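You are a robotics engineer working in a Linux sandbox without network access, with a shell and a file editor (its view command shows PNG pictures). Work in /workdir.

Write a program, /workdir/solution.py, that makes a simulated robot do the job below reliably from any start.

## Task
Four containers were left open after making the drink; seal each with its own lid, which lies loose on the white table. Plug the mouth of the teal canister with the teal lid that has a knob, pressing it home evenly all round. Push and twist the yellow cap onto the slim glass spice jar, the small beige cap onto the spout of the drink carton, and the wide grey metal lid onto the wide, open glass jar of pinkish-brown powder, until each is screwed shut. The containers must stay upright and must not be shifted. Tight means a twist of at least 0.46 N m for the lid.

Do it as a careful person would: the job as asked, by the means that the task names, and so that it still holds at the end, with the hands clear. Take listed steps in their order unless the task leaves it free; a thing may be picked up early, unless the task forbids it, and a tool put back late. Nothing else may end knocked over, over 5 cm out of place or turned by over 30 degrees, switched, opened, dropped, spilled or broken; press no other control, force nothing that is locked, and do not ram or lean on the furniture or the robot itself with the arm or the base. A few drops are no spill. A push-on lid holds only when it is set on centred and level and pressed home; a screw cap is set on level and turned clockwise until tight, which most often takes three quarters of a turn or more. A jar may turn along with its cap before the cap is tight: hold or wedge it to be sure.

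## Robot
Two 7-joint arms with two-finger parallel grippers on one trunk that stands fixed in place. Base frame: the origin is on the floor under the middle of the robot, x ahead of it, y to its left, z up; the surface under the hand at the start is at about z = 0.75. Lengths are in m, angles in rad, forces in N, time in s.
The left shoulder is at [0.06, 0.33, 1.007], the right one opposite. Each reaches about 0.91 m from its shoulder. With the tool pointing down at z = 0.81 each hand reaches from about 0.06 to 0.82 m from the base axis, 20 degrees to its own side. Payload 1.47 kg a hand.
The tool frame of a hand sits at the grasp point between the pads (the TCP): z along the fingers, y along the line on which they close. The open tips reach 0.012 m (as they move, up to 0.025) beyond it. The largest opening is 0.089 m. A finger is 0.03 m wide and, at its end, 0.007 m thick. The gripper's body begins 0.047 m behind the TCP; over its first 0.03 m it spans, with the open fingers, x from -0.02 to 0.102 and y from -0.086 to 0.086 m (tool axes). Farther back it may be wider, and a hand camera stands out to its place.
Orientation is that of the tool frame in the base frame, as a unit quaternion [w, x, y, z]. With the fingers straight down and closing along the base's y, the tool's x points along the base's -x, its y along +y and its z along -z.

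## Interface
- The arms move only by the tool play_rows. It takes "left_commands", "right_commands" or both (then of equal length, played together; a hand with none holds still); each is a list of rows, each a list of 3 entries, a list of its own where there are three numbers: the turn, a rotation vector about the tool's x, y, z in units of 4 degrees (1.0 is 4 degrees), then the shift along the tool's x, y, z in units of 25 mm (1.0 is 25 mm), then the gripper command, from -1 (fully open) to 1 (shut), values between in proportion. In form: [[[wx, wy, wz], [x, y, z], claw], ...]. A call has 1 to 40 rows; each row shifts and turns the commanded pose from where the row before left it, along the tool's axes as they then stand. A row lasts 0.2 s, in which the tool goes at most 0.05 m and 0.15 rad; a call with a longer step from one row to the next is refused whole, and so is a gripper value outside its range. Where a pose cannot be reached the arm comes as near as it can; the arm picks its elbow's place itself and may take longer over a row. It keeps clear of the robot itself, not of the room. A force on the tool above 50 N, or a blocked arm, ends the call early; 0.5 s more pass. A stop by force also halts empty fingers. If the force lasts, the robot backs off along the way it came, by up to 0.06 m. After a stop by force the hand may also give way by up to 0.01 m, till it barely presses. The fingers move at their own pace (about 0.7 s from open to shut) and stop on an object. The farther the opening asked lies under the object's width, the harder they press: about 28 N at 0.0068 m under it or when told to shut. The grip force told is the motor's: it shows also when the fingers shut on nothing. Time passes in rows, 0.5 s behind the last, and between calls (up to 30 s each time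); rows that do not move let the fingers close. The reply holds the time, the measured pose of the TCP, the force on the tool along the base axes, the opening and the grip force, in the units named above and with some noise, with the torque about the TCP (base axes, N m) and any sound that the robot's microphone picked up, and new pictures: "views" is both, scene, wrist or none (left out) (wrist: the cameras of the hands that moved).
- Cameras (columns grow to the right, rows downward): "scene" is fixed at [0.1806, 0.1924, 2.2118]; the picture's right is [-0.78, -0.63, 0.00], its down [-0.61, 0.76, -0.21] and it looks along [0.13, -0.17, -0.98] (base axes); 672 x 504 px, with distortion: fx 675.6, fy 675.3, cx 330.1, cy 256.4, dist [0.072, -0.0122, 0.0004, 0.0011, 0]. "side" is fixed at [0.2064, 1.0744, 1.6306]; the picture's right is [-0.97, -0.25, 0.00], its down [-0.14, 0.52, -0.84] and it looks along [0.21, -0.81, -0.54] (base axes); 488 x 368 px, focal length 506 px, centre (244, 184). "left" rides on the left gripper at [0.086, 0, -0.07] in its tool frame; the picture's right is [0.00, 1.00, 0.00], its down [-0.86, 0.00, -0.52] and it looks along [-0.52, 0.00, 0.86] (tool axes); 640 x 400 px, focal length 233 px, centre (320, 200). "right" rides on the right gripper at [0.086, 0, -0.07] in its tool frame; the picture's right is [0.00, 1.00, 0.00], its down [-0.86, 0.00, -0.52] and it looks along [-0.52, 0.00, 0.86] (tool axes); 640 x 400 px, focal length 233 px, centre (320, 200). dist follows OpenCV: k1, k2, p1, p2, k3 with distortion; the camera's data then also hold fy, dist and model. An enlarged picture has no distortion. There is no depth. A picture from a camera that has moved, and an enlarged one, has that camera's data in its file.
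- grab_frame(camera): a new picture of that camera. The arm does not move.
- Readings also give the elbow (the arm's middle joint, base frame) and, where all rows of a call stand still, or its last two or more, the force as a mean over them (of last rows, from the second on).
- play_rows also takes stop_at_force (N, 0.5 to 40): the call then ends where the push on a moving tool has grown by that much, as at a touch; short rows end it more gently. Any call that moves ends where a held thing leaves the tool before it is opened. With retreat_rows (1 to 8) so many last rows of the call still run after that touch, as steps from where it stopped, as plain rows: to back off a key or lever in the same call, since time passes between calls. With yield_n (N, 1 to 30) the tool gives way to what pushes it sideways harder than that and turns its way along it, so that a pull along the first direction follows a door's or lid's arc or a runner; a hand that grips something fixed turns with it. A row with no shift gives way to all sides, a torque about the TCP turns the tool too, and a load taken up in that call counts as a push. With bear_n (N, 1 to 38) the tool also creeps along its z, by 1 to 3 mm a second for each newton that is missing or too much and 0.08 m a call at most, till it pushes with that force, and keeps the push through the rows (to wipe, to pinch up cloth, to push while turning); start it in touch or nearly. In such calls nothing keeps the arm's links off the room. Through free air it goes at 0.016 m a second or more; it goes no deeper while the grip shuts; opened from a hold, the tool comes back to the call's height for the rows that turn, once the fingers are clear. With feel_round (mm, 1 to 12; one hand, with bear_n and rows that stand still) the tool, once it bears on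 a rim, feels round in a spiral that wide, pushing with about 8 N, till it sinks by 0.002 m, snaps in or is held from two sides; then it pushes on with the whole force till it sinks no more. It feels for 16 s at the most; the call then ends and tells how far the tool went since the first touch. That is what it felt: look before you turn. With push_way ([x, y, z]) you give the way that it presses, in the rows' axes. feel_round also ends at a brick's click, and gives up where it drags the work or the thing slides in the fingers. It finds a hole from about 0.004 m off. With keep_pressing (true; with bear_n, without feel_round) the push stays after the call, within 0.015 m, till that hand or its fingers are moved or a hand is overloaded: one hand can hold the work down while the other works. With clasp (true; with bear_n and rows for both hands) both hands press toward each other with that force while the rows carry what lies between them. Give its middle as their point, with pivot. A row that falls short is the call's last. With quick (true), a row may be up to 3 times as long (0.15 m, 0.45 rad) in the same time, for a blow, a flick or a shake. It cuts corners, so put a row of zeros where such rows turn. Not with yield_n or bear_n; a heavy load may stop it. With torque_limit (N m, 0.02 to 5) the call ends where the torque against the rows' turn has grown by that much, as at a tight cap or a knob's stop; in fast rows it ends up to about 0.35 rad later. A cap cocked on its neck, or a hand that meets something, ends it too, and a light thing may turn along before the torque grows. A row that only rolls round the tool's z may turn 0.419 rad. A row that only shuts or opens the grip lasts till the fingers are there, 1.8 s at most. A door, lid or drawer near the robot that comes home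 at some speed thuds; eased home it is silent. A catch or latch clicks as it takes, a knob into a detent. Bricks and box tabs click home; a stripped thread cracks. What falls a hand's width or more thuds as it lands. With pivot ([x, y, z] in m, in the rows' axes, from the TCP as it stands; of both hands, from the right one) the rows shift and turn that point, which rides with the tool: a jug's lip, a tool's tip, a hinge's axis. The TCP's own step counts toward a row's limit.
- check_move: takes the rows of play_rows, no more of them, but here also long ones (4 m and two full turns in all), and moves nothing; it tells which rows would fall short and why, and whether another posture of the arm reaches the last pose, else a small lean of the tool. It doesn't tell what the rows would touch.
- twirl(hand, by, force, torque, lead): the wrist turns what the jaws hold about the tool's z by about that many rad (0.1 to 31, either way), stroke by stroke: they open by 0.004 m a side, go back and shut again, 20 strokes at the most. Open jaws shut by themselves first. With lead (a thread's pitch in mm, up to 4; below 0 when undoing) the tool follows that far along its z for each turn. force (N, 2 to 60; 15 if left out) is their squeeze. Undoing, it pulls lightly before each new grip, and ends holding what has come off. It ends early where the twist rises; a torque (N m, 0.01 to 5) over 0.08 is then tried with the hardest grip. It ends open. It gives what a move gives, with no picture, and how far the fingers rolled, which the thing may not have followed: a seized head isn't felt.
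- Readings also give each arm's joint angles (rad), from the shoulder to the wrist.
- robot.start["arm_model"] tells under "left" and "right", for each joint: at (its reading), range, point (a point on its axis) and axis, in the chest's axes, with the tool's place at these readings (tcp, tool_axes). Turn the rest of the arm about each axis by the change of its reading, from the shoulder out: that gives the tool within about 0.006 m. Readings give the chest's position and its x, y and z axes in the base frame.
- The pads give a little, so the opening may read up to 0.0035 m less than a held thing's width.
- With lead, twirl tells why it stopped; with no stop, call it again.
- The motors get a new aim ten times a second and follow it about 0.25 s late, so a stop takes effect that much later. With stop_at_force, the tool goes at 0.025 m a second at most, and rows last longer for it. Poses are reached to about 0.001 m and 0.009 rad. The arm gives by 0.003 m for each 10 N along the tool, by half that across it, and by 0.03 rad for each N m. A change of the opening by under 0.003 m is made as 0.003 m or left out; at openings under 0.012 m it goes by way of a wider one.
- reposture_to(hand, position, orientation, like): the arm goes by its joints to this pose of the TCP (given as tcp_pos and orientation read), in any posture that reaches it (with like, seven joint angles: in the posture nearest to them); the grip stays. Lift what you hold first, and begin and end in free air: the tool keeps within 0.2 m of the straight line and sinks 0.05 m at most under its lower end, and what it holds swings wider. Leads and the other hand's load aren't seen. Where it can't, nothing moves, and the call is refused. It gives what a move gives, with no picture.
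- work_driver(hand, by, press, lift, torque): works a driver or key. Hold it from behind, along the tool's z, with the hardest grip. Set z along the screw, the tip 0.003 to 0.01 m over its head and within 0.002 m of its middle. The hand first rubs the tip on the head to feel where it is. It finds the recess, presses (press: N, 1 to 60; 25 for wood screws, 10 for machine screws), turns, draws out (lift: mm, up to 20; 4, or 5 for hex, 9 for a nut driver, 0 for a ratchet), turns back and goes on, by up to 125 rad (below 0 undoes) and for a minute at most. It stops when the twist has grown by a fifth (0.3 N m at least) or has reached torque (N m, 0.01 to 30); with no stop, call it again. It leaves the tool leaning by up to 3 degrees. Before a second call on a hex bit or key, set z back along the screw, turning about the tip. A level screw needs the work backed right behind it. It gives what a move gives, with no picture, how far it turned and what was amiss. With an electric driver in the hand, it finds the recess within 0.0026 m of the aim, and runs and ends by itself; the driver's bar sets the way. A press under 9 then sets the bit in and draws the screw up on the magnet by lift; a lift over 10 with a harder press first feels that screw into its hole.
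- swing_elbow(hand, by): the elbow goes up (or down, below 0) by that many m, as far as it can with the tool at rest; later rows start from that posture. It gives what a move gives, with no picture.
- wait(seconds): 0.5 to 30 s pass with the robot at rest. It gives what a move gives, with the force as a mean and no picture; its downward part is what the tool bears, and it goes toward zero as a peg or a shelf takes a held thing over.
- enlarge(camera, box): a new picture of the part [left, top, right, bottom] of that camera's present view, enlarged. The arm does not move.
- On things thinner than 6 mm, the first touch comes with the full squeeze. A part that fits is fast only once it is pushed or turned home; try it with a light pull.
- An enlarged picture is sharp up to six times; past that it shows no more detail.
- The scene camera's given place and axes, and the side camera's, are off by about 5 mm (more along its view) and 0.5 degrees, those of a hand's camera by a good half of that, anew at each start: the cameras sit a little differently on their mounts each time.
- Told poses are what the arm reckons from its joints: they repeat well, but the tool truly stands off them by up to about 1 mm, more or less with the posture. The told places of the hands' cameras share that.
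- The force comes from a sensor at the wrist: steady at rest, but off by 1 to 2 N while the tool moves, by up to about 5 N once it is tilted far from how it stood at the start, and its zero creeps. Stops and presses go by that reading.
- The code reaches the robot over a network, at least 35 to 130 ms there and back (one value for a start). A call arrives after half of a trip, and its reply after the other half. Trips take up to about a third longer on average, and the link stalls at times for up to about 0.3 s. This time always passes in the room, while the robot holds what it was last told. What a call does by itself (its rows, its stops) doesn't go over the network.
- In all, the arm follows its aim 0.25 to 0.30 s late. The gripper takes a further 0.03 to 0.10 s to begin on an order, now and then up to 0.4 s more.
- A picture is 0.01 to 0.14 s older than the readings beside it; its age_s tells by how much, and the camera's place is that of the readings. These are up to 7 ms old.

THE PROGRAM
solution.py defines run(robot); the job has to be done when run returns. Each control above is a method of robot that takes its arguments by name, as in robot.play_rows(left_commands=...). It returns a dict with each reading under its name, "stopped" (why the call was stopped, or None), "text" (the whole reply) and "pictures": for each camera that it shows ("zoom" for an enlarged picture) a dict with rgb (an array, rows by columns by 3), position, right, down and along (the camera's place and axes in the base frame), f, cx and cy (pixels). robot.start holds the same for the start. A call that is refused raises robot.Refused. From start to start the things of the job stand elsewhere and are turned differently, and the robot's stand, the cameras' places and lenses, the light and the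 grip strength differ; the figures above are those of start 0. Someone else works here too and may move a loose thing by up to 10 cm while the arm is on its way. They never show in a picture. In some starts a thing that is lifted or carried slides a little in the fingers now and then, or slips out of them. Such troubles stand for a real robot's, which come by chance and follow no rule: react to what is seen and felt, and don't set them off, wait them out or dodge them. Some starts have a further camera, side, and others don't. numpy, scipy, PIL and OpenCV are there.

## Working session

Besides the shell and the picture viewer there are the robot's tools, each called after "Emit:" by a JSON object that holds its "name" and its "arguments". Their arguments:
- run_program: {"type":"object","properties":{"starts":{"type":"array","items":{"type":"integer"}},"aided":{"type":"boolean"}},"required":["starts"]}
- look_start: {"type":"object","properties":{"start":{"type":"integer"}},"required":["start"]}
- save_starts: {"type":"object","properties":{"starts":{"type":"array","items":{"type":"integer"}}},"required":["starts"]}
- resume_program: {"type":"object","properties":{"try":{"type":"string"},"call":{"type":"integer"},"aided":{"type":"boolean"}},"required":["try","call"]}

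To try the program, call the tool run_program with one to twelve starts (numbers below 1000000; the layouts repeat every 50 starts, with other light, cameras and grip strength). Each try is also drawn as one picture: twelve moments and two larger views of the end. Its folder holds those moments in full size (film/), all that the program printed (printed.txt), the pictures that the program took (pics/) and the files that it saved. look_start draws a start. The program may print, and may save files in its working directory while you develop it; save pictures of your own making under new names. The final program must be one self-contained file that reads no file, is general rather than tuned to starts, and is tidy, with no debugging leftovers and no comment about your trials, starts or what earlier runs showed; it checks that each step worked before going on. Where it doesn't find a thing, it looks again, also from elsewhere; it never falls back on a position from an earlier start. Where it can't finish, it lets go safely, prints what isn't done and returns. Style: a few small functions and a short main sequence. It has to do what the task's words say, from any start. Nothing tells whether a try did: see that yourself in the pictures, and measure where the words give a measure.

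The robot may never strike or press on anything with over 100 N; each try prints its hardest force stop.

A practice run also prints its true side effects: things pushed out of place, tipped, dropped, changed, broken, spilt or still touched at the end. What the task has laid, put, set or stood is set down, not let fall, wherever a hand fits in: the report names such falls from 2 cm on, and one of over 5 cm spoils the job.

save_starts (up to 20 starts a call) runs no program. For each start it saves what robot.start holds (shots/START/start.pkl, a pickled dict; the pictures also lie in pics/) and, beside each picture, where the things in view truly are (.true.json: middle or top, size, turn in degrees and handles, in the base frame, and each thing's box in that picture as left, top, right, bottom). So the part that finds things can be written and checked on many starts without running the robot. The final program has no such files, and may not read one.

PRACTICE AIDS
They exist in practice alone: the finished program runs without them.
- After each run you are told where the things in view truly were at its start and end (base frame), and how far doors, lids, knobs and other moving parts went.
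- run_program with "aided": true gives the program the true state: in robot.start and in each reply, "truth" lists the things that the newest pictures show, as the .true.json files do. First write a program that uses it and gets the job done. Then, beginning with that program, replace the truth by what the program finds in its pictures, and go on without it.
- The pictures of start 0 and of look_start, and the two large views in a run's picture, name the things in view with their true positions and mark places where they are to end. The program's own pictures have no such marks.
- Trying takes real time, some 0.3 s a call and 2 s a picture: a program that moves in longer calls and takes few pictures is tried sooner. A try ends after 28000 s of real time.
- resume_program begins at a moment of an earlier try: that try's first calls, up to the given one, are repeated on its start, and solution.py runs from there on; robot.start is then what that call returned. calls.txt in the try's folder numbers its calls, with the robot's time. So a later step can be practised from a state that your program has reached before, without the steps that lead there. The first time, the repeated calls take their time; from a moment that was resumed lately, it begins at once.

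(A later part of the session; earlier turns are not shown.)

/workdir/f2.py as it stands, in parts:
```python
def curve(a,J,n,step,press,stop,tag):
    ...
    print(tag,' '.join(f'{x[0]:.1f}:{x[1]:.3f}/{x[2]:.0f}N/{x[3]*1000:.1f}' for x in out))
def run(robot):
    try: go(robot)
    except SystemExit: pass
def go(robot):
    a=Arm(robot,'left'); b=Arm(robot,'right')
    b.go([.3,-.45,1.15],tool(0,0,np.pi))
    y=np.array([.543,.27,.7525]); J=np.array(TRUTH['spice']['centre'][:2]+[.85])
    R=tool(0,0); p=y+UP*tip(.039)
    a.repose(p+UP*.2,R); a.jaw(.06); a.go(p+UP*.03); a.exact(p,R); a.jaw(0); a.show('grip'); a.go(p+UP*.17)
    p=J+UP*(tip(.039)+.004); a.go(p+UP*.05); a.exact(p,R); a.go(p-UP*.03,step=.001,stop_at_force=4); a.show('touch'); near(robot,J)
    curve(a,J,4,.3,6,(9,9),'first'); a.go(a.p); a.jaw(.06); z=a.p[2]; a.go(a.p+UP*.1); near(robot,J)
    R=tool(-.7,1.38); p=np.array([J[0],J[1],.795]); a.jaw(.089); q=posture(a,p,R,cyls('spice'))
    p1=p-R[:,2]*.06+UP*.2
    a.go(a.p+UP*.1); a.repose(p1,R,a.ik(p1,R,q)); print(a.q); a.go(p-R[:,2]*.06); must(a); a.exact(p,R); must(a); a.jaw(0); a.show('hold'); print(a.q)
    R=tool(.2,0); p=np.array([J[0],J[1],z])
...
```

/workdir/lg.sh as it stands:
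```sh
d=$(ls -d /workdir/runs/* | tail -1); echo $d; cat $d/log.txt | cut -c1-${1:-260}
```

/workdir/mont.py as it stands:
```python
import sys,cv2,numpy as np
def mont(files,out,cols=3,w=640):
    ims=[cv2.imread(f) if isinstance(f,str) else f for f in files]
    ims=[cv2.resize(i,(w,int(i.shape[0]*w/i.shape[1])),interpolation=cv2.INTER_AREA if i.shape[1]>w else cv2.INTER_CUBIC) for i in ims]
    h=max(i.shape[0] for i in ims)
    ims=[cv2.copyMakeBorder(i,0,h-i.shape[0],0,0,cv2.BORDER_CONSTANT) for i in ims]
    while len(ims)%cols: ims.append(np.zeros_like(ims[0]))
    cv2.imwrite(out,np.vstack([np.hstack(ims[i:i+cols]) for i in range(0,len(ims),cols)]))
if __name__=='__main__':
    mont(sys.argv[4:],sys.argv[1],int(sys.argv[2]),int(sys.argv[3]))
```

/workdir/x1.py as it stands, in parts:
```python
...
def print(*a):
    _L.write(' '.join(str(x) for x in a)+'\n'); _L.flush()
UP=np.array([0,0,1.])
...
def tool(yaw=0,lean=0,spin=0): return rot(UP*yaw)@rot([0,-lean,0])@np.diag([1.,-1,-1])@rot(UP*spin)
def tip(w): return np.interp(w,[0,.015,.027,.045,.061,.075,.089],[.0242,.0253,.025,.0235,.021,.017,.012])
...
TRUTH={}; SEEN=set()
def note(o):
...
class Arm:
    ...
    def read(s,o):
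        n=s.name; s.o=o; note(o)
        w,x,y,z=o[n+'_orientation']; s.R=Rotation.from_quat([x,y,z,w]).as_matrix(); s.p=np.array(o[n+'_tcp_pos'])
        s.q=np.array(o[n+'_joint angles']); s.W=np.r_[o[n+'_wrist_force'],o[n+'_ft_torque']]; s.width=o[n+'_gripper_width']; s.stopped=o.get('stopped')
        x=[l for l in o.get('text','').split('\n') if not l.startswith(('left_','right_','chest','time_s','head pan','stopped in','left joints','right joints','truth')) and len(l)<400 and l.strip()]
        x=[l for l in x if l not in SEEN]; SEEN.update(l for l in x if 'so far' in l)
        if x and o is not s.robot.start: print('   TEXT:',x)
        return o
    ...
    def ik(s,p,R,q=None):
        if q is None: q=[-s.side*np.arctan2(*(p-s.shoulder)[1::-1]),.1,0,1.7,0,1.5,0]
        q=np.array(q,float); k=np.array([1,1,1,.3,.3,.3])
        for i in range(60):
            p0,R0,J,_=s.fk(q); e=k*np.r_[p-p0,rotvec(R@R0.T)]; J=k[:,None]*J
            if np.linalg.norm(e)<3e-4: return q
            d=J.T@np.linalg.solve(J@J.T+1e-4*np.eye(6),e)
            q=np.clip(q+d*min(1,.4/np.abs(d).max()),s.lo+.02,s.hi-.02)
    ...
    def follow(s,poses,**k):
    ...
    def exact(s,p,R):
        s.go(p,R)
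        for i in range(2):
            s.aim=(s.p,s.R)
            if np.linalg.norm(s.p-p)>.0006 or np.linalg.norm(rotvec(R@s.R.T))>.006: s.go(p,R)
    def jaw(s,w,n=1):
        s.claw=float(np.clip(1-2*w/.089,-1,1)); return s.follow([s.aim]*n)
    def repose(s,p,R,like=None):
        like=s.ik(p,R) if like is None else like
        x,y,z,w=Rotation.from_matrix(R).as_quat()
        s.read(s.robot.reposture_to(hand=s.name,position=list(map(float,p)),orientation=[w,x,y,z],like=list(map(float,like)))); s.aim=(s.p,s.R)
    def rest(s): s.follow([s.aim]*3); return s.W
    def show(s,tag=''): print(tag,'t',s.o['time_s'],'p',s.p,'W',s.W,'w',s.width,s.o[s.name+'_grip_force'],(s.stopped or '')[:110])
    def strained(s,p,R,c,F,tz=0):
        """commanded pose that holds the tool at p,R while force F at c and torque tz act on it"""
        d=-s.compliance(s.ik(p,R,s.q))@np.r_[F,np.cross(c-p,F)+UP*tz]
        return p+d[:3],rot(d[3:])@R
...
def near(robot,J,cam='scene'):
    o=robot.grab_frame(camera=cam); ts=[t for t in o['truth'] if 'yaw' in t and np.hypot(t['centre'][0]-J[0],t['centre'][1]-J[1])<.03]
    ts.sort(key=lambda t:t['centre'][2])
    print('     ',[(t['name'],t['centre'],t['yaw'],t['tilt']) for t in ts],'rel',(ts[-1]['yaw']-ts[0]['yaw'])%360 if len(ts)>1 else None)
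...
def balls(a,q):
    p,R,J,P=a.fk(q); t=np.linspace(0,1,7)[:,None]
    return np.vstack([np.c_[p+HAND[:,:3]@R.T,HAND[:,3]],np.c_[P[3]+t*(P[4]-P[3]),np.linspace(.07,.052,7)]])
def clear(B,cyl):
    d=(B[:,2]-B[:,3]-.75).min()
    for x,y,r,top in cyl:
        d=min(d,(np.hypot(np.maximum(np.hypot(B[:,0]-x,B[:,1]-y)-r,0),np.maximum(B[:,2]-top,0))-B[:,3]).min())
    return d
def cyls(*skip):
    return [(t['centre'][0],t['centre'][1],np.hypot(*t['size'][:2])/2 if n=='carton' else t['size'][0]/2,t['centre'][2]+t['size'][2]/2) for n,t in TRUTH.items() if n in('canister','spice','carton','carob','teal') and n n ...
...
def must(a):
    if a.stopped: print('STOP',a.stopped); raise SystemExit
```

```bash
cd /workdir && sh lg.sh 300 | head -50
```

```text
/workdir/runs/021_start32
grip t 11.9 p [0.543  0.2699 0.7763] W [-0.1   0.1   0.   -0.01 -0.02 -0.02] w 0.039 28.0 
touch t 21.8 p [0.5372 0.0349 0.8643] W [ 0.   -0.1  -0.1   0.04  0.03  0.  ] w 0.0387 26.8 stopped in row 17 (left hand): the force on the tool changed by as much as was asked; the commanded pose now l
      [('spice jar', [0.537, 0.035, 0.8], 111.0, 0), ('lid', [0.537, 0.035, 0.848], -99.0, 0)] rel 150.0
first 17.5:0.011/6N/864.1 34.4:0.000/6N/863.8 51.9:0.023/6N/863.6 68.9:0.030/6N/863.5
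      [('spice jar', [0.536, 0.034, 0.8], 80.0, 0), ('lid', [0.536, 0.034, 0.847], -167.0, 0)] rel 113.0
posture (np.float64(0.05589169915857878), np.float64(0.02817796900616565), array([-0.6154,  0.942 ,  0.9431,  2.3638,  2.7365,  0.9284,  2.5194]))
[-1.527  0.616  1.974  2.553  3.042  0.459  2.649]
hold t 44.8 p [0.5367 0.0348 0.7951] W [ 0.8  -0.2   0.    0.03 -0.03 -0.05] w 0.0422 27.7 
[-0.611  0.939  0.941  2.363  2.74   0.93   2.519]
stroke 0 6.1:0.039/-2N/863.8 11.6:0.038/-2N/863.8 17.1:0.040/-2N/863.7 23.2:0.039/-2N/863.7 28.9:0.029/-3N/863.6 34.3:0.040/-3N/863.7 40.1:0.039/-2N/863.6 46.2:0.020/-2N/863.6 51.6:0.049/-2N/863.5
      [('spice jar', [0.537, 0.034, 0.8], 80.0, 0), ('lid', [0.537, 0.034, 0.847], 141.0, 0)] rel 61.0
stroke 1 5.6:0.020/0N/863.3 11.5:0.030/0N/863.2 17.2:0.030/0N/863.1 23.1:0.030/1N/863.0 28.4:0.020/0N/863.0 34.1:0.000/0N/862.9 39.7:0.011/0N/862.9 45.8:0.020/0N/862.8 51.4:-0.000/0N/862.7
      [('spice jar', [0.537, 0.035, 0.8], 80.0, 0), ('lid', [0.537, 0.035, 0.846], 90.0, 0)] rel 10.0
stroke 2 5.7:0.020/-0N/862.5 11.4:0.020/1N/862.5 17.0:0.010/0N/862.4 22.7:0.030/2N/862.4 28.5:0.020/0N/862.3 34.2:0.000/2N/862.3 40.2:0.030/0N/862.3 45.9:0.030/-0N/862.2 51.6:0.020/-0N/862.1
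      [('spice jar', [0.537, 0.034, 0.8], 80.0, 0), ('lid', [0.537, 0.034, 0.845], 38.0, 0)] rel 318.0
stroke 3 5.6:0.010/-0N/862.2 11.6:0.020/0N/862.2 17.0:0.011/0N/862.1 22.8:0.000/0N/862.1 28.6:0.020/0N/861.7 34.5:0.019/0N/861.7 40.0:0.020/0N/861.6 45.9:0.009/0N/861.6 51.5:0.100/0N/861.6
      [('spice jar', [0.537, 0.034, 0.8], 80.0, 0), ('lid', [0.537, 0.034, 0.845], -13.0, 0)] rel 267.0
stroke 4 5.2:0.271/-1N/862.7 7.2:0.329/-3N/862.6 9.0:0.399/-3N/862.6 11.0:0.469/-3N/862.6 12.7:0.528/-3N/862.6 14.9:0.599/-2N/862.5 16.6:0.639/-2N/862.6
      [('spice jar', [0.537, 0.034, 0.8], 79.0, 0), ('lid', [0.537, 0.034, 0.845], -30.0, 0)] rel 251.0
stroke 5 4.3:0.710/0N/863.0
      [('spice jar', [0.537, 0.034, 0.8], 79.0, 0), ('lid', [0.537, 0.034, 0.845], -33.0, 0)] rel 248.0
stroke 6 4.8:0.580/-2N/863.3 6.9:0.570/-2N/863.6 9.3:0.350/-3N/863.5 11.1:0.410/-2N/863.5 13.1:0.362/-3N/863.5 15.3:0.421/-3N/863.5 16.8:0.540/-3N/863.5 18.6:0.742/-2N/863.5
      [('spice jar', [0.536, 0.035, 0.8], 63.0, 0), ('lid', [0.536, 0.035, 0.845], -50.0, 0)] rel 247.0
stroke 7 4.1:0.799/0N/864.4
      [('spice jar', [0.536, 0.035, 0.8], 63.0, 0), ('lid', [0.536, 0.035, 0.845], -52.0, 0)] rel 245.0
stroke 8 4.3:0.781/-0N/864.6
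      [('spice jar', [0.536, 0.035, 0.8], 62.0, 0), ('lid', [0.536, 0.035, 0.845], -52.0, 0)] rel 246.0
```

```bash
cd /workdir
cat > f3.py <<'E'
exec(open('/workdir/f2.py').read().split('def run')[0]) if 0 else None
E
python - <<'E'
s=open('/workdir/f2.py').read().split('def run')[0]
s+='''
def run(robot):
    try: go(robot)
    except SystemExit: pass
def go(robot):
    a=Arm(robot,'right')
    y=np.array([.473,-.23,.7525]); J=np.array(TRUTH['carton']['centre'][:2]+[.95])
    R=tool(1.3,0); p=y+UP*tip(.027); print(clear(balls(a,a.ik(p,R)),cyls()))
    a.repose(p+UP*.3,R); a.jaw(.045); a.go(p+UP*.03); must(a); a.exact(p,R); a.jaw(0); a.show('grip'); a.go(p+UP*.25)
    p=J+UP*(tip(.027)+.008); a.go(p+UP*.02); a.exact(p,R); a.go(p-UP*.03,step=.001,stop_at_force=4,views='wrist'); a.show('touch'); near(robot,J)
    for k,N in enumerate((5,10,10,0,10,20,30,38)):
        curve(a,J,*((6,.27) if k<3 else (6,.08)),N,(.07,.7),f'stroke {k}'); near(robot,J); must(a)
        z=a.p[2]; a.go(a.p,a.R); a.jaw(.04); a.exact(np.array([J[0],J[1],z]),R); a.jaw(0)
'''
open('/workdir/f3.py','w').write(s)
E
cat x1.py f3.py > solution.py
```

```text
(no output)
```

Emit:
{"name": "run_program", "arguments": {"starts": [32], "aided": true}}

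```text
start 32: the program ran to its end; ended at 132 s after 107 calls; force stops 1, the hardest at 50 N; side effects: almond carton is still touched; almond carton/cap is still touched; picture: runs/022_start32/film.png
truly, at the start (base frame, m): canister middle [0.405, -0.099, 0.817], turned -63.0 degrees; spice jar middle [0.537, 0.035, 0.8], turned 111.0 degrees; almond drink carton middle [0.514, -0.357, 0.851], turned -56.0 degrees; carob jar middle [0.789, 0.203, 0.801], turned -105.0 degrees; lid middle [0.543, 0.27, 0.759], turned -90.0 degrees; lid middle [0.473, -0.23, 0.755], turned -90.0 degrees
truly, at the end (base frame, m): canister middle [0.405, -0.099, 0.817], turned -63.0 degrees; spice jar middle [0.537, 0.035, 0.8], turned 111.0 degrees; almond drink carton middle [0.517, -0.35, 0.849], turned -134.0 degrees; carob jar middle [0.789, 0.203, 0.801], turned -105.0 degrees; lid middle [0.517, -0.35, 0.949], turned -74.0 degrees; coaster middle [0.638, -0.335, 0.753], turned -78.0 degrees; small dish middle [0.778, -0.295, 0.763], turned -90.0 degrees; napkin middle [0.761, -0.527, 0.752], its own corners [[0.689, -0.441, 0.751], [0.686, -0.453, 0.752], [0.694, -0.45, 0.753], [0.696, -0.45, 0.755]], 27% lying open; lid middle [0.543, 0.27, 0.759], turned -90.0 degrees; teaspoon middle [0.813, -0.15, 0.757], turned -90.0 degrees
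```

```bash
cd /workdir && sh lg.sh 300 | head -50
```

```text
/workdir/runs/022_start32
0.02081217969790774
grip t 8.2 p [ 0.4726 -0.2301  0.7777] W [ 0.1  -0.2   0.4   0.03  0.03  0.01] w 0.0272 27.7 
touch t 16.6 p [ 0.5142 -0.3574  0.9765] W [ 0.5  -0.2   0.8   0.05  0.12  0.  ] w 0.0272 28.1 stopped in row 11 (right hand): the force on the tool changed by as much as was asked; the commanded pose now 
      [('almond drink carton', [0.514, -0.357, 0.852], -56.0, 0), ('lid', [0.514, -0.357, 0.954], -90.0, 0)] rel 326.0
stroke 0 15.6:0.030/4N/976.3 30.8:0.030/6N/976.1 46.3:-0.000/6N/975.9 61.8:0.029/6N/975.7 77.4:0.029/5N/975.4 92.8:0.039/6N/975.2
      [('almond drink carton', [0.514, -0.359, 0.852], -60.0, 0), ('lid', [0.514, -0.359, 0.953], 178.0, 1)] rel 238.0
stroke 1 15.5:0.040/9N/975.4 30.7:0.042/9N/975.3 46.5:0.042/9N/975.1 62.1:0.025/9N/975.0 77.4:0.046/9N/974.9 92.7:0.035/8N/974.8
      [('almond drink carton', [0.512, -0.36, 0.852], -61.0, 1), ('lid', [0.511, -0.359, 0.952], 85.0, 1)] rel 146.0
stroke 2 15.4:0.010/9N/974.6 30.9:0.030/9N/974.4 46.2:0.030/9N/974.3 61.8:0.021/9N/974.2 77.2:0.049/11N/974.1 92.6:0.063/11N/974.0
      [('almond drink carton', [0.51, -0.355, 0.852], -85.0, 0), ('lid', [0.51, -0.355, 0.951], -8.0, 0)] rel 77.0
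stroke 3 4.8:-0.000/-1N/974.1 9.3:0.019/-1N/974.0 13.7:0.059/-0N/974.0 18.4:0.029/-1N/974.1 22.9:0.019/-1N/973.9 27.6:0.019/-1N/974.0
      [('almond drink carton', [0.516, -0.353, 0.852], -111.0, 1), ('lid', [0.516, -0.356, 0.952], -33.0, 2)] rel 78.0
stroke 4 4.5:0.080/9N/974.4 6.6:0.050/10N/974.4 10.6:0.150/10N/974.3 13.1:0.111/10N/974.3 15.1:0.131/10N/974.3 16.8:0.092/10N/974.3
      [('almond drink carton', [0.516, -0.351, 0.852], -118.0, 0), ('lid', [0.517, -0.351, 0.951], -48.0, 0)] rel 70.0
stroke 5 4.3:0.269/20N/974.5 6.2:0.300/20N/974.4 7.9:0.320/20N/974.4 9.8:0.360/20N/974.3 12.0:0.280/20N/974.2 13.8:0.371/20N/974.1
      [('almond drink carton', [0.515, -0.351, 0.851], -124.0, 0), ('lid', [0.515, -0.351, 0.951], -62.0, 0)] rel 62.0
stroke 6 4.0:0.330/28N/974.0 5.9:0.360/29N/973.7 8.1:0.240/29N/973.3 9.9:0.321/29N/972.9 12.1:0.293/30N/972.5 14.3:0.192/30N/972.3
      [('almond drink carton', [0.516, -0.35, 0.852], -128.0, 0), ('lid', [0.516, -0.35, 0.951], -68.0, 0)] rel 60.0
   TEXT: ['stops so far: 1, the hardest at 50 N']
stopped in row 3 (right hand): the force on the tool passed its limit at 50 N (the readings are from after the stop); the commanded pose is now the measured one
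stroke 7 4.4:-0.089/24N/963.8 9.1:0.003/31N/960.6 11.5:-0.022/6N/962.2
      [('almond drink carton', [0.517, -0.35, 0.849], -134.0, 0), ('lid', [0.517, -0.35, 0.949], -74.0, 0)] rel 60.0
STOP stopped in row 3 (right hand): the force on the tool passed its limit at 50 N (the readings are from after the stop); the commanded pose is now the measured one
```

```bash
cd /workdir
grep -n -i "grab_frame" runs/022_start32/calls.txt | cut -c1-150; sed -n 58,66p runs/022_start32/calls.txt | cut -c1-200; ls runs/022_start32/pics
```

```text
13:13 16.6 s grab_frame
21:21 28.6 s grab_frame
33:33 46.2 s grab_frame
46:46 64.7 s grab_frame
58:58 80.1 s grab_frame
70:70 93.7 s grab_frame
82:82 107.2 s grab_frame
96:96 122.0 s grab_frame
107:107 132.4 s grab_frame
58 80.1 s grab_frame
59 80.9 s play_rows
60 81.8 s play_rows
61 83.2 s play_rows
62 84.2 s play_rows
63 85.4 s play_rows
64 86.8 s play_rows
65 88.1 s play_rows
66 89.5 s play_rows
000_left.json
000_left.png
000_right.json
000_right.png
000_scene.json
000_scene.png
000_side.json
000_side.png
014_right.json
014_right.png
016_scene.json
016_scene.png
026_scene.json
026_scene.png
041_scene.json
041_scene.png
057_scene.json
057_scene.png
071_scene.json
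071_scene.png
085_scene.json
085_scene.png
099_scene.json
099_scene.png
115_scene.json
115_scene.png
127_scene.json
127_scene.png
```

```bash
cd /workdir && cat > f4.py <<'E'
def run(robot):
    a=Arm(robot,'right'); robot.grab_frame(camera='scene'); note(robot.grab_frame(camera='scene'))
    J=np.array(TRUTH['beige']['centre'][:2]+[.95]); R=tool(1.3,0); p=np.array([J[0],J[1],.9755]); near(robot,J)
    for N in (26,32):
        a.exact(p,R); a.jaw(0); W0=a.rest().copy()
        a.go(*a.strained(p,R,J,UP*N),step=.005); a.rest(); a.show('pressed')
        o=a.read(robot.twirl(hand='right',by=.4,force=60,torque=.55)); a.show('twirled'); print(o['text'][-600:]); near(robot,J)
        a.aim=(a.p,a.R); a.claw=1-2*.04/.089; a.go(a.p+UP*.03); a.aim=(a.p,a.R); near(robot,J); J[:2]=TRUTH['beige']['centre'][:2]
    note(robot.grab_frame(camera='scene')); t=TRUTH['carton']; print(t)
    y=np.radians(t['yaw']); y=(y-1.3+np.pi/2)%np.pi+1.3-np.pi/2
    a.jaw(.089); R=tool(y,0); p=np.array(t['centre'][:2]+[.935]); a.go(p+UP*.07,R,views='wrist'); a.go(p,step=.01,stop_at_force=4); a.show('round'); a.jaw(0); a.show('squeezed'); a.follow([a.aim]*10,views='both'); a.show(); a.jaw(.089); a.go(p+UP*.1)
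E
cat x1.py f4.py > solution.py
```

```text
(no output)
```

Emit:
{"name": "resume_program", "arguments": {"try": "022_start32", "call": 61, "aided": true}}

```text
start 32: the program ran to its end; ended at 123 s after 32 calls; force stops 0; side effects: none; picture: runs/023_start32/film.png
truly, at the start (base frame, m): canister middle [0.405, -0.099, 0.817], turned -63.0 degrees; spice jar middle [0.537, 0.035, 0.8], turned 111.0 degrees; almond drink carton middle [0.514, -0.357, 0.851], turned -56.0 degrees; carob jar middle [0.789, 0.203, 0.801], turned -105.0 degrees; lid middle [0.543, 0.27, 0.759], turned -90.0 degrees; lid middle [0.473, -0.23, 0.755], turned -90.0 degrees
truly, at the end (base frame, m): canister middle [0.405, -0.099, 0.817], turned -63.0 degrees; spice jar middle [0.537, 0.035, 0.8], turned 111.0 degrees; almond drink carton middle [0.51, -0.353, 0.851], turned -157.0 degrees; carob jar middle [0.789, 0.203, 0.801], turned -105.0 degrees; lid middle [0.51, -0.353, 0.951], turned -79.0 degrees; coaster middle [0.638, -0.335, 0.753], turned -78.0 degrees; small dish middle [0.778, -0.295, 0.763], turned -90.0 degrees; lid middle [0.543, 0.27, 0.759], turned -90.0 degrees; napkin middle [0.761, -0.527, 0.752], its own corners [[0.689, -0.441, 0.751], [0.686, -0.453, 0.752], [0.694, -0.45, 0.753], [0.696, -0.45, 0.755]], 27% lying open
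```

```bash
cd /workdir && sh lg.sh 300 | grep -v "^left_\|^right_\|^chest" | head -50
```

```text
/workdir/runs/023_start32
      [('almond drink carton', [0.517, -0.351, 0.851], -111.0, 0), ('lid', [0.517, -0.351, 0.951], -33.0, 0)] rel 78.0
go right [ 0.5111 -0.3508  0.9568] err [ 6.2789 -0.9091 19.3103] rot [ 0.0045 -0.0261  0.0041] q [ 0.084 -0.042 -0.133  2.063 -0.002  1.122 -1.353]
pressed t 90.7 p [ 0.5174 -0.3517  0.9761] W [ 2.1  -2.3  26.3   0.02  0.06 -0.04] w 0.0272 28.0 
   TEXT: ['fingers rolled: 0.401', 'strokes: 1']
twirled t 95.9 p [ 0.5151 -0.3515  0.9782] W [-0.1   0.    0.3  -0.01  0.01  0.01] w 0.0413 0.1 
fingers rolled: 0.401
strokes: 1
      [('almond drink carton', [0.515, -0.351, 0.851], -134.0, 0), ('lid', [0.515, -0.351, 0.951], -57.0, 0)] rel 77.0
      [('almond drink carton', [0.515, -0.351, 0.851], -134.0, 0), ('lid', [0.515, -0.351, 0.951], -57.0, 0)] rel 77.0
go right [ 0.5098 -0.3507  0.9525] err [ 6.4877  0.0426 22.1652] rot [ 0.0028 -0.0318 -0.0014] q [ 0.082 -0.044 -0.127  2.068 -0.005  1.117 -1.34 ]
pressed t 104.0 p [ 0.5164 -0.3507  0.9747] W [-1.8   0.2  31.4   0.08  0.13 -0.04] w 0.0269 27.4 
   TEXT: ['fingers rolled: 0.401', 'strokes: 1']
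twirled t 109.3 p [ 0.5131 -0.351   0.9757] W [ 0.2   0.2   0.2  -0.03  0.04  0.  ] w 0.0406 0.0 
 0.1
fingers rolled: 0.401
strokes: 1
      [('almond drink carton', [0.51, -0.353, 0.851], -157.0, 0), ('lid', [0.51, -0.353, 0.951], -79.0, 0)] rel 78.0
      [('almond drink carton', [0.51, -0.353, 0.851], -157.0, 0), ('lid', [0.51, -0.353, 0.951], -79.0, 0)] rel 78.0
{'name': 'almond drink carton', 'centre': [0.51, -0.353, 0.851], 'size': [0.09, 0.061, 0.203], 'yaw': -157.0, 'tilt': 0, 'foot_top_z': [0.75, 0.953]}
round t 116.4 p [ 0.5108 -0.353   0.9342] W [ 0.1   0.    0.5  -0.01  0.04  0.02] w 0.089 0.0 
squeezed t 118.1 p [ 0.5106 -0.3525  0.9345] W [ 0.4   0.8   0.3  -0.05  0.03  0.03] w 0.0579 28.0 
 t 120.7 p [ 0.5106 -0.3525  0.9345] W [ 0.4   0.8   0.3  -0.03  0.05  0.03] w 0.0579 27.2 
```

```bash
cd /workdir
cat > f5.py <<'E'
def run(robot):
    try: go(robot)
    except SystemExit: pass
def go(robot):
    a=Arm(robot,'left'); b=Arm(robot,'right'); b.go([.25,-.45,1.15],tool(0,0,np.pi))
    y=np.array([.693,.09,.778]); J=np.array(TRUTH['canister']['centre'][:2]+[.885])
    R=tool(-.4,0.); p=y+UP*tip(.02)
    a.repose(p+[-.1,0,.2],R); a.jaw(.045); a.go(p+UP*.08,views='wrist'); a.go(p+UP*.03); a.exact(p+UP*.01,R); a.go(p-UP*.02,step=.002,stop_at_force=3); a.show('lid top'); a.go(a.p+UP*.002,R); a.jaw(0); a.show('grip'); z0=a.p[2]-.75
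    a.go(a.p+[-.05,0,.19],views='wrist'); a.show('lifted')
    for off in (.008,.005,.003,0):
        p=J+UP*(z0+.002)+[off,0,0]; a.go(p+UP*.02); a.exact(p,R); W0=a.rest().copy(); a.go(p-UP*.03,step=.001,stop_at_force=4); a.show(f'touch {off}'); print((a.p[2]-z0-.885)*1000); near(robot,J)
        if off: a.go(p+UP*.01,R)
    p[2]=a.p[2]
    for N in (4,8,12,16,20,24):
        a.go(*a.strained(np.r_[p[:2],a.p[2]],R,J,UP*N),step=.003); a.rest(); a.show(f'N {N}'); near(robot,J)
    a.go(a.p,a.R); a.jaw(.05); a.go(a.p+UP*.05); a.jaw(0); robot.grab_frame(camera='side'); p[2]=a.p[2]; a.exact(p,R); a.go(p-UP*.05,step=.002,stop_at_force=4); a.show('knob top')
    for N in (10,20,25,30,35,40):
        a.go(*a.strained(np.r_[p[:2],a.p[2]],R,J,UP*N),step=.003); a.rest(); a.show(f'N {N}'); near(robot,J); must(a)
    a.go(p,R,step=.01); a.go(p+[-.05,0,.05],views='wrist')
E
cat x1.py f5.py > solution.py
```

```text
(no output)
```

Emit:
{"name": "run_program", "arguments": {"starts": [32], "aided": true}}

```text
start 32: the program ran to its end; ended at 93 s after 87 calls; force stops 0; side effects: none; picture: runs/024_start32/film.png
truly, at the start (base frame, m): canister middle [0.405, -0.099, 0.817], turned -63.0 degrees; spice jar middle [0.537, 0.035, 0.8], turned 111.0 degrees; almond drink carton middle [0.514, -0.357, 0.851], turned -56.0 degrees; carob jar middle [0.789, 0.203, 0.801], turned -105.0 degrees; lid middle [0.543, 0.27, 0.759], turned -90.0 degrees; lid middle [0.473, -0.23, 0.755], turned -90.0 degrees
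truly, at the end (base frame, m): canister middle [0.404, -0.099, 0.817], turned -62.0 degrees; spice jar middle [0.537, 0.035, 0.8], turned 111.0 degrees; almond drink carton middle [0.514, -0.357, 0.851], turned -56.0 degrees; carob jar middle [0.789, 0.203, 0.801], turned -105.0 degrees; lid middle [0.404, -0.099, 0.893], turned -91.0 degrees; lid middle [0.473, -0.23, 0.755], turned -90.0 degrees
truly, parts that move: syrup bottle flip lid turns from 0 (shut) to 150 (open) degrees: -0 at the start, -0 to -0 on the way, -0 at the end; kitchen scale tare button slides from 0 (shut) to 2 (open) mm: -0 at the start, -0 to -0 on the way, -0 at the end
```

```bash
cd /workdir && sh lg.sh 170 | grep -v "^go " | head -60; ls runs/024*/pics/*left.png
```

```text
/workdir/runs/024_start32
lid top t 14.7 p [0.6929 0.0907 0.8002] W [ 0.2  -0.2   0.5   0.02  0.01  0.  ] w 0.0448 0.0 stopped in row 9 (left hand): the force on the tool changed by as much as was
grip t 17.4 p [0.6926 0.0911 0.8024] W [-0.8   0.5   3.6  -0.1   0.09 -0.05] w 0.0208 27.9 
lifted t 19.1 p [0.6419 0.0906 0.9919] W [ 0.2  -0.7  -0.4   0.12  0.03 -0.02] w 0.0208 27.6 
touch 0.008 t 27.6 p [ 0.4134 -0.0996  0.9369] W [ 0.1  -0.2   0.6   0.08  0.01 -0.02] w 0.0208 28.4 stopped in row 7 (left hand): the force on the tool changed by as muc
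-0.500000000000056
      [('canister', [0.405, -0.099, 0.817], -63.0, 0), ('lid', [0.413, -0.1, 0.907], -90.0, 1)] rel 333.0
touch 0.005 t 35.0 p [ 0.4104 -0.0993  0.9369] W [ 0.1   0.    0.2  -0.01  0.02 -0.01] w 0.0208 27.7 stopped in row 6 (left hand): the force on the tool changed by as muc
-0.500000000000056
      [('canister', [0.405, -0.099, 0.817], -63.0, 0), ('lid', [0.41, -0.099, 0.906], -90.0, 1)] rel 333.0
touch 0.003 t 43.1 p [ 0.4081 -0.0989  0.936 ] W [-0.5  -0.5  -0.2  -0.06  0.08  0.  ] w 0.0208 28.1 stopped in row 8 (left hand): the force on the tool changed by as muc
-1.3999999999999568
      [('canister', [0.405, -0.099, 0.818], -63.0, 0), ('lid', [0.408, -0.099, 0.906], -91.0, 2)] rel 332.0
   TEXT: ['heard: snap']
touch 0 t 52.8 p [ 0.404  -0.0986  0.9235] W [-0.7   0.7   0.7   0.04 -0.02  0.  ] w 0.0208 27.2 stopped in row 18 (left hand): the force on the tool changed by as much a
-13.900000000000023
      [('canister', [0.404, -0.098, 0.818], -63.0, 0), ('lid', [0.404, -0.099, 0.893], -91.0, 1)] rel 332.0
N 4 t 55.0 p [ 0.4055 -0.0984  0.924 ] W [-1.9   1.7   5.    0.15 -0.03  0.02] w 0.0208 27.5 
      [('canister', [0.405, -0.098, 0.818], -63.0, 1), ('lid', [0.405, -0.099, 0.893], -91.0, 1)] rel 332.0
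N 8 t 57.1 p [ 0.4047 -0.0985  0.9237] W [-2.6   1.7   8.8   0.24 -0.09  0.02] w 0.0208 28.1 
      [('canister', [0.404, -0.099, 0.818], -62.0, 0), ('lid', [0.405, -0.099, 0.893], -91.0, 0)] rel 331.0
N 12 t 59.3 p [ 0.4038 -0.0987  0.9237] W [-3.1   1.9  12.6   0.05  0.    0.01] w 0.0208 27.8 
      [('canister', [0.404, -0.099, 0.818], -62.0, 0), ('lid', [0.404, -0.099, 0.893], -91.0, 0)] rel 331.0
N 16 t 61.5 p [ 0.4039 -0.0988  0.9237] W [-3.8   3.7  17.5   0.12  0.11  0.02] w 0.0208 28.9 
      [('canister', [0.404, -0.099, 0.818], -62.0, 0), ('lid', [0.404, -0.099, 0.893], -91.0, 0)] rel 331.0
N 20 t 63.8 p [ 0.4039 -0.0988  0.9237] W [-3.8   3.8  21.4   0.08  0.09  0.02] w 0.0208 27.5 
      [('canister', [0.404, -0.099, 0.818], -62.0, 0), ('lid', [0.404, -0.099, 0.893], -91.0, 0)] rel 331.0
N 24 t 66.0 p [ 0.4039 -0.0988  0.9236] W [-3.8   3.7  25.1   0.09  0.07  0.02] w 0.0208 28.3 
      [('canister', [0.404, -0.099, 0.817], -62.0, 0), ('lid', [0.404, -0.099, 0.893], -91.0, 0)] rel 331.0
knob top t 76.1 p [ 0.4055 -0.0996  0.9398] W [0.2  0.   0.1  0.02 0.04 0.01] w 0.0 20.4 stopped in row 20 (left hand): the force on the tool changed by as much as was as
N 10 t 78.5 p [ 0.4054 -0.0995  0.9397] W [ 0.7  -1.6  10.2  -0.05  0.05  0.02] w 0.0 22.2 
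      [('canister', [0.404, -0.099, 0.817], -62.0, 0), ('lid', [0.404, -0.099, 0.893], -91.0, 0)] rel 331.0
N 20 t 80.9 p [ 0.4052 -0.0994  0.9397] W [ 1.2  -2.4  19.9  -0.01  0.05  0.03] w 0.0 21.8 
      [('canister', [0.404, -0.099, 0.817], -62.0, 0), ('lid', [0.404, -0.099, 0.893], -91.0, 0)] rel 331.0
N 25 t 83.2 p [ 0.4053 -0.0994  0.9397] W [ 0.9  -1.7  25.3   0.01  0.06  0.02] w 0.0 21.7 
      [('canister', [0.404, -0.099, 0.817], -62.0, 0), ('lid', [0.404, -0.099, 0.893], -91.0, 0)] rel 331.0
N 30 t 85.4 p [ 0.4052 -0.0993  0.9397] W [ 1.9  -3.   30.    0.01  0.05  0.01] w 0.0 21.8 
      [('canister', [0.404, -0.099, 0.817], -62.0, 0), ('lid', [0.404, -0.099, 0.893], -91.0, 0)] rel 331.0
N 35 t 87.6 p [ 0.4052 -0.0993  0.9396] W [ 1.5  -2.1  35.3   0.01  0.07  0.02] w 0.0 21.4 
      [('canister', [0.404, -0.099, 0.817], -62.0, 0), ('lid', [0.404, -0.099, 0.893], -91.0, 0)] rel 331.0
N 40 t 89.8 p [ 0.4053 -0.0994  0.9396] W [ 1.5  -1.9  39.   -0.02  0.06  0.  ] w 0.0 22.3 
      [('canister', [0.404, -0.099, 0.817], -62.0, 0), ('lid', [0.404, -0.099, 0.893], -91.0, 0)] rel 331.0
runs/024_start32/pics/000_left.png
runs/024_start32/pics/005_left.png
runs/024_start32/pics/013_left.png
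runs/024_start32/pics/097_left.png
```

```bash
cd /workdir
ls runs/021_start32/film runs/021_start32/pics | head -40; python mont.py v/m1.png 2 800 $(ls runs/021_start32/film/*.png | sed -n '3p;8p') $(ls runs/021_start32/pics/*scene.png | tail -1) runs/024_start32/pics/013_left.png
```

```text
runs/021_start32/film:
00_0s.png
01_17s.png
02_33s.png
03_55s.png
04_70s.png
05_87s.png
06_106s.png
07_123s.png
08_138s.png
09_156s.png
10_174s.png
11_193s.png

runs/021_start32/pics:
000_left.json
000_left.png
000_right.json
000_right.png
000_scene.json
000_scene.png
000_side.json
000_side.png
016_scene.json
016_scene.png
026_scene.json
026_scene.png
055_scene.json
055_scene.png
074_scene.json
074_scene.png
094_scene.json
094_scene.png
114_scene.json
114_scene.png
131_scene.json
131_scene.png
141_scene.json
141_scene.png
158_scene.json
```

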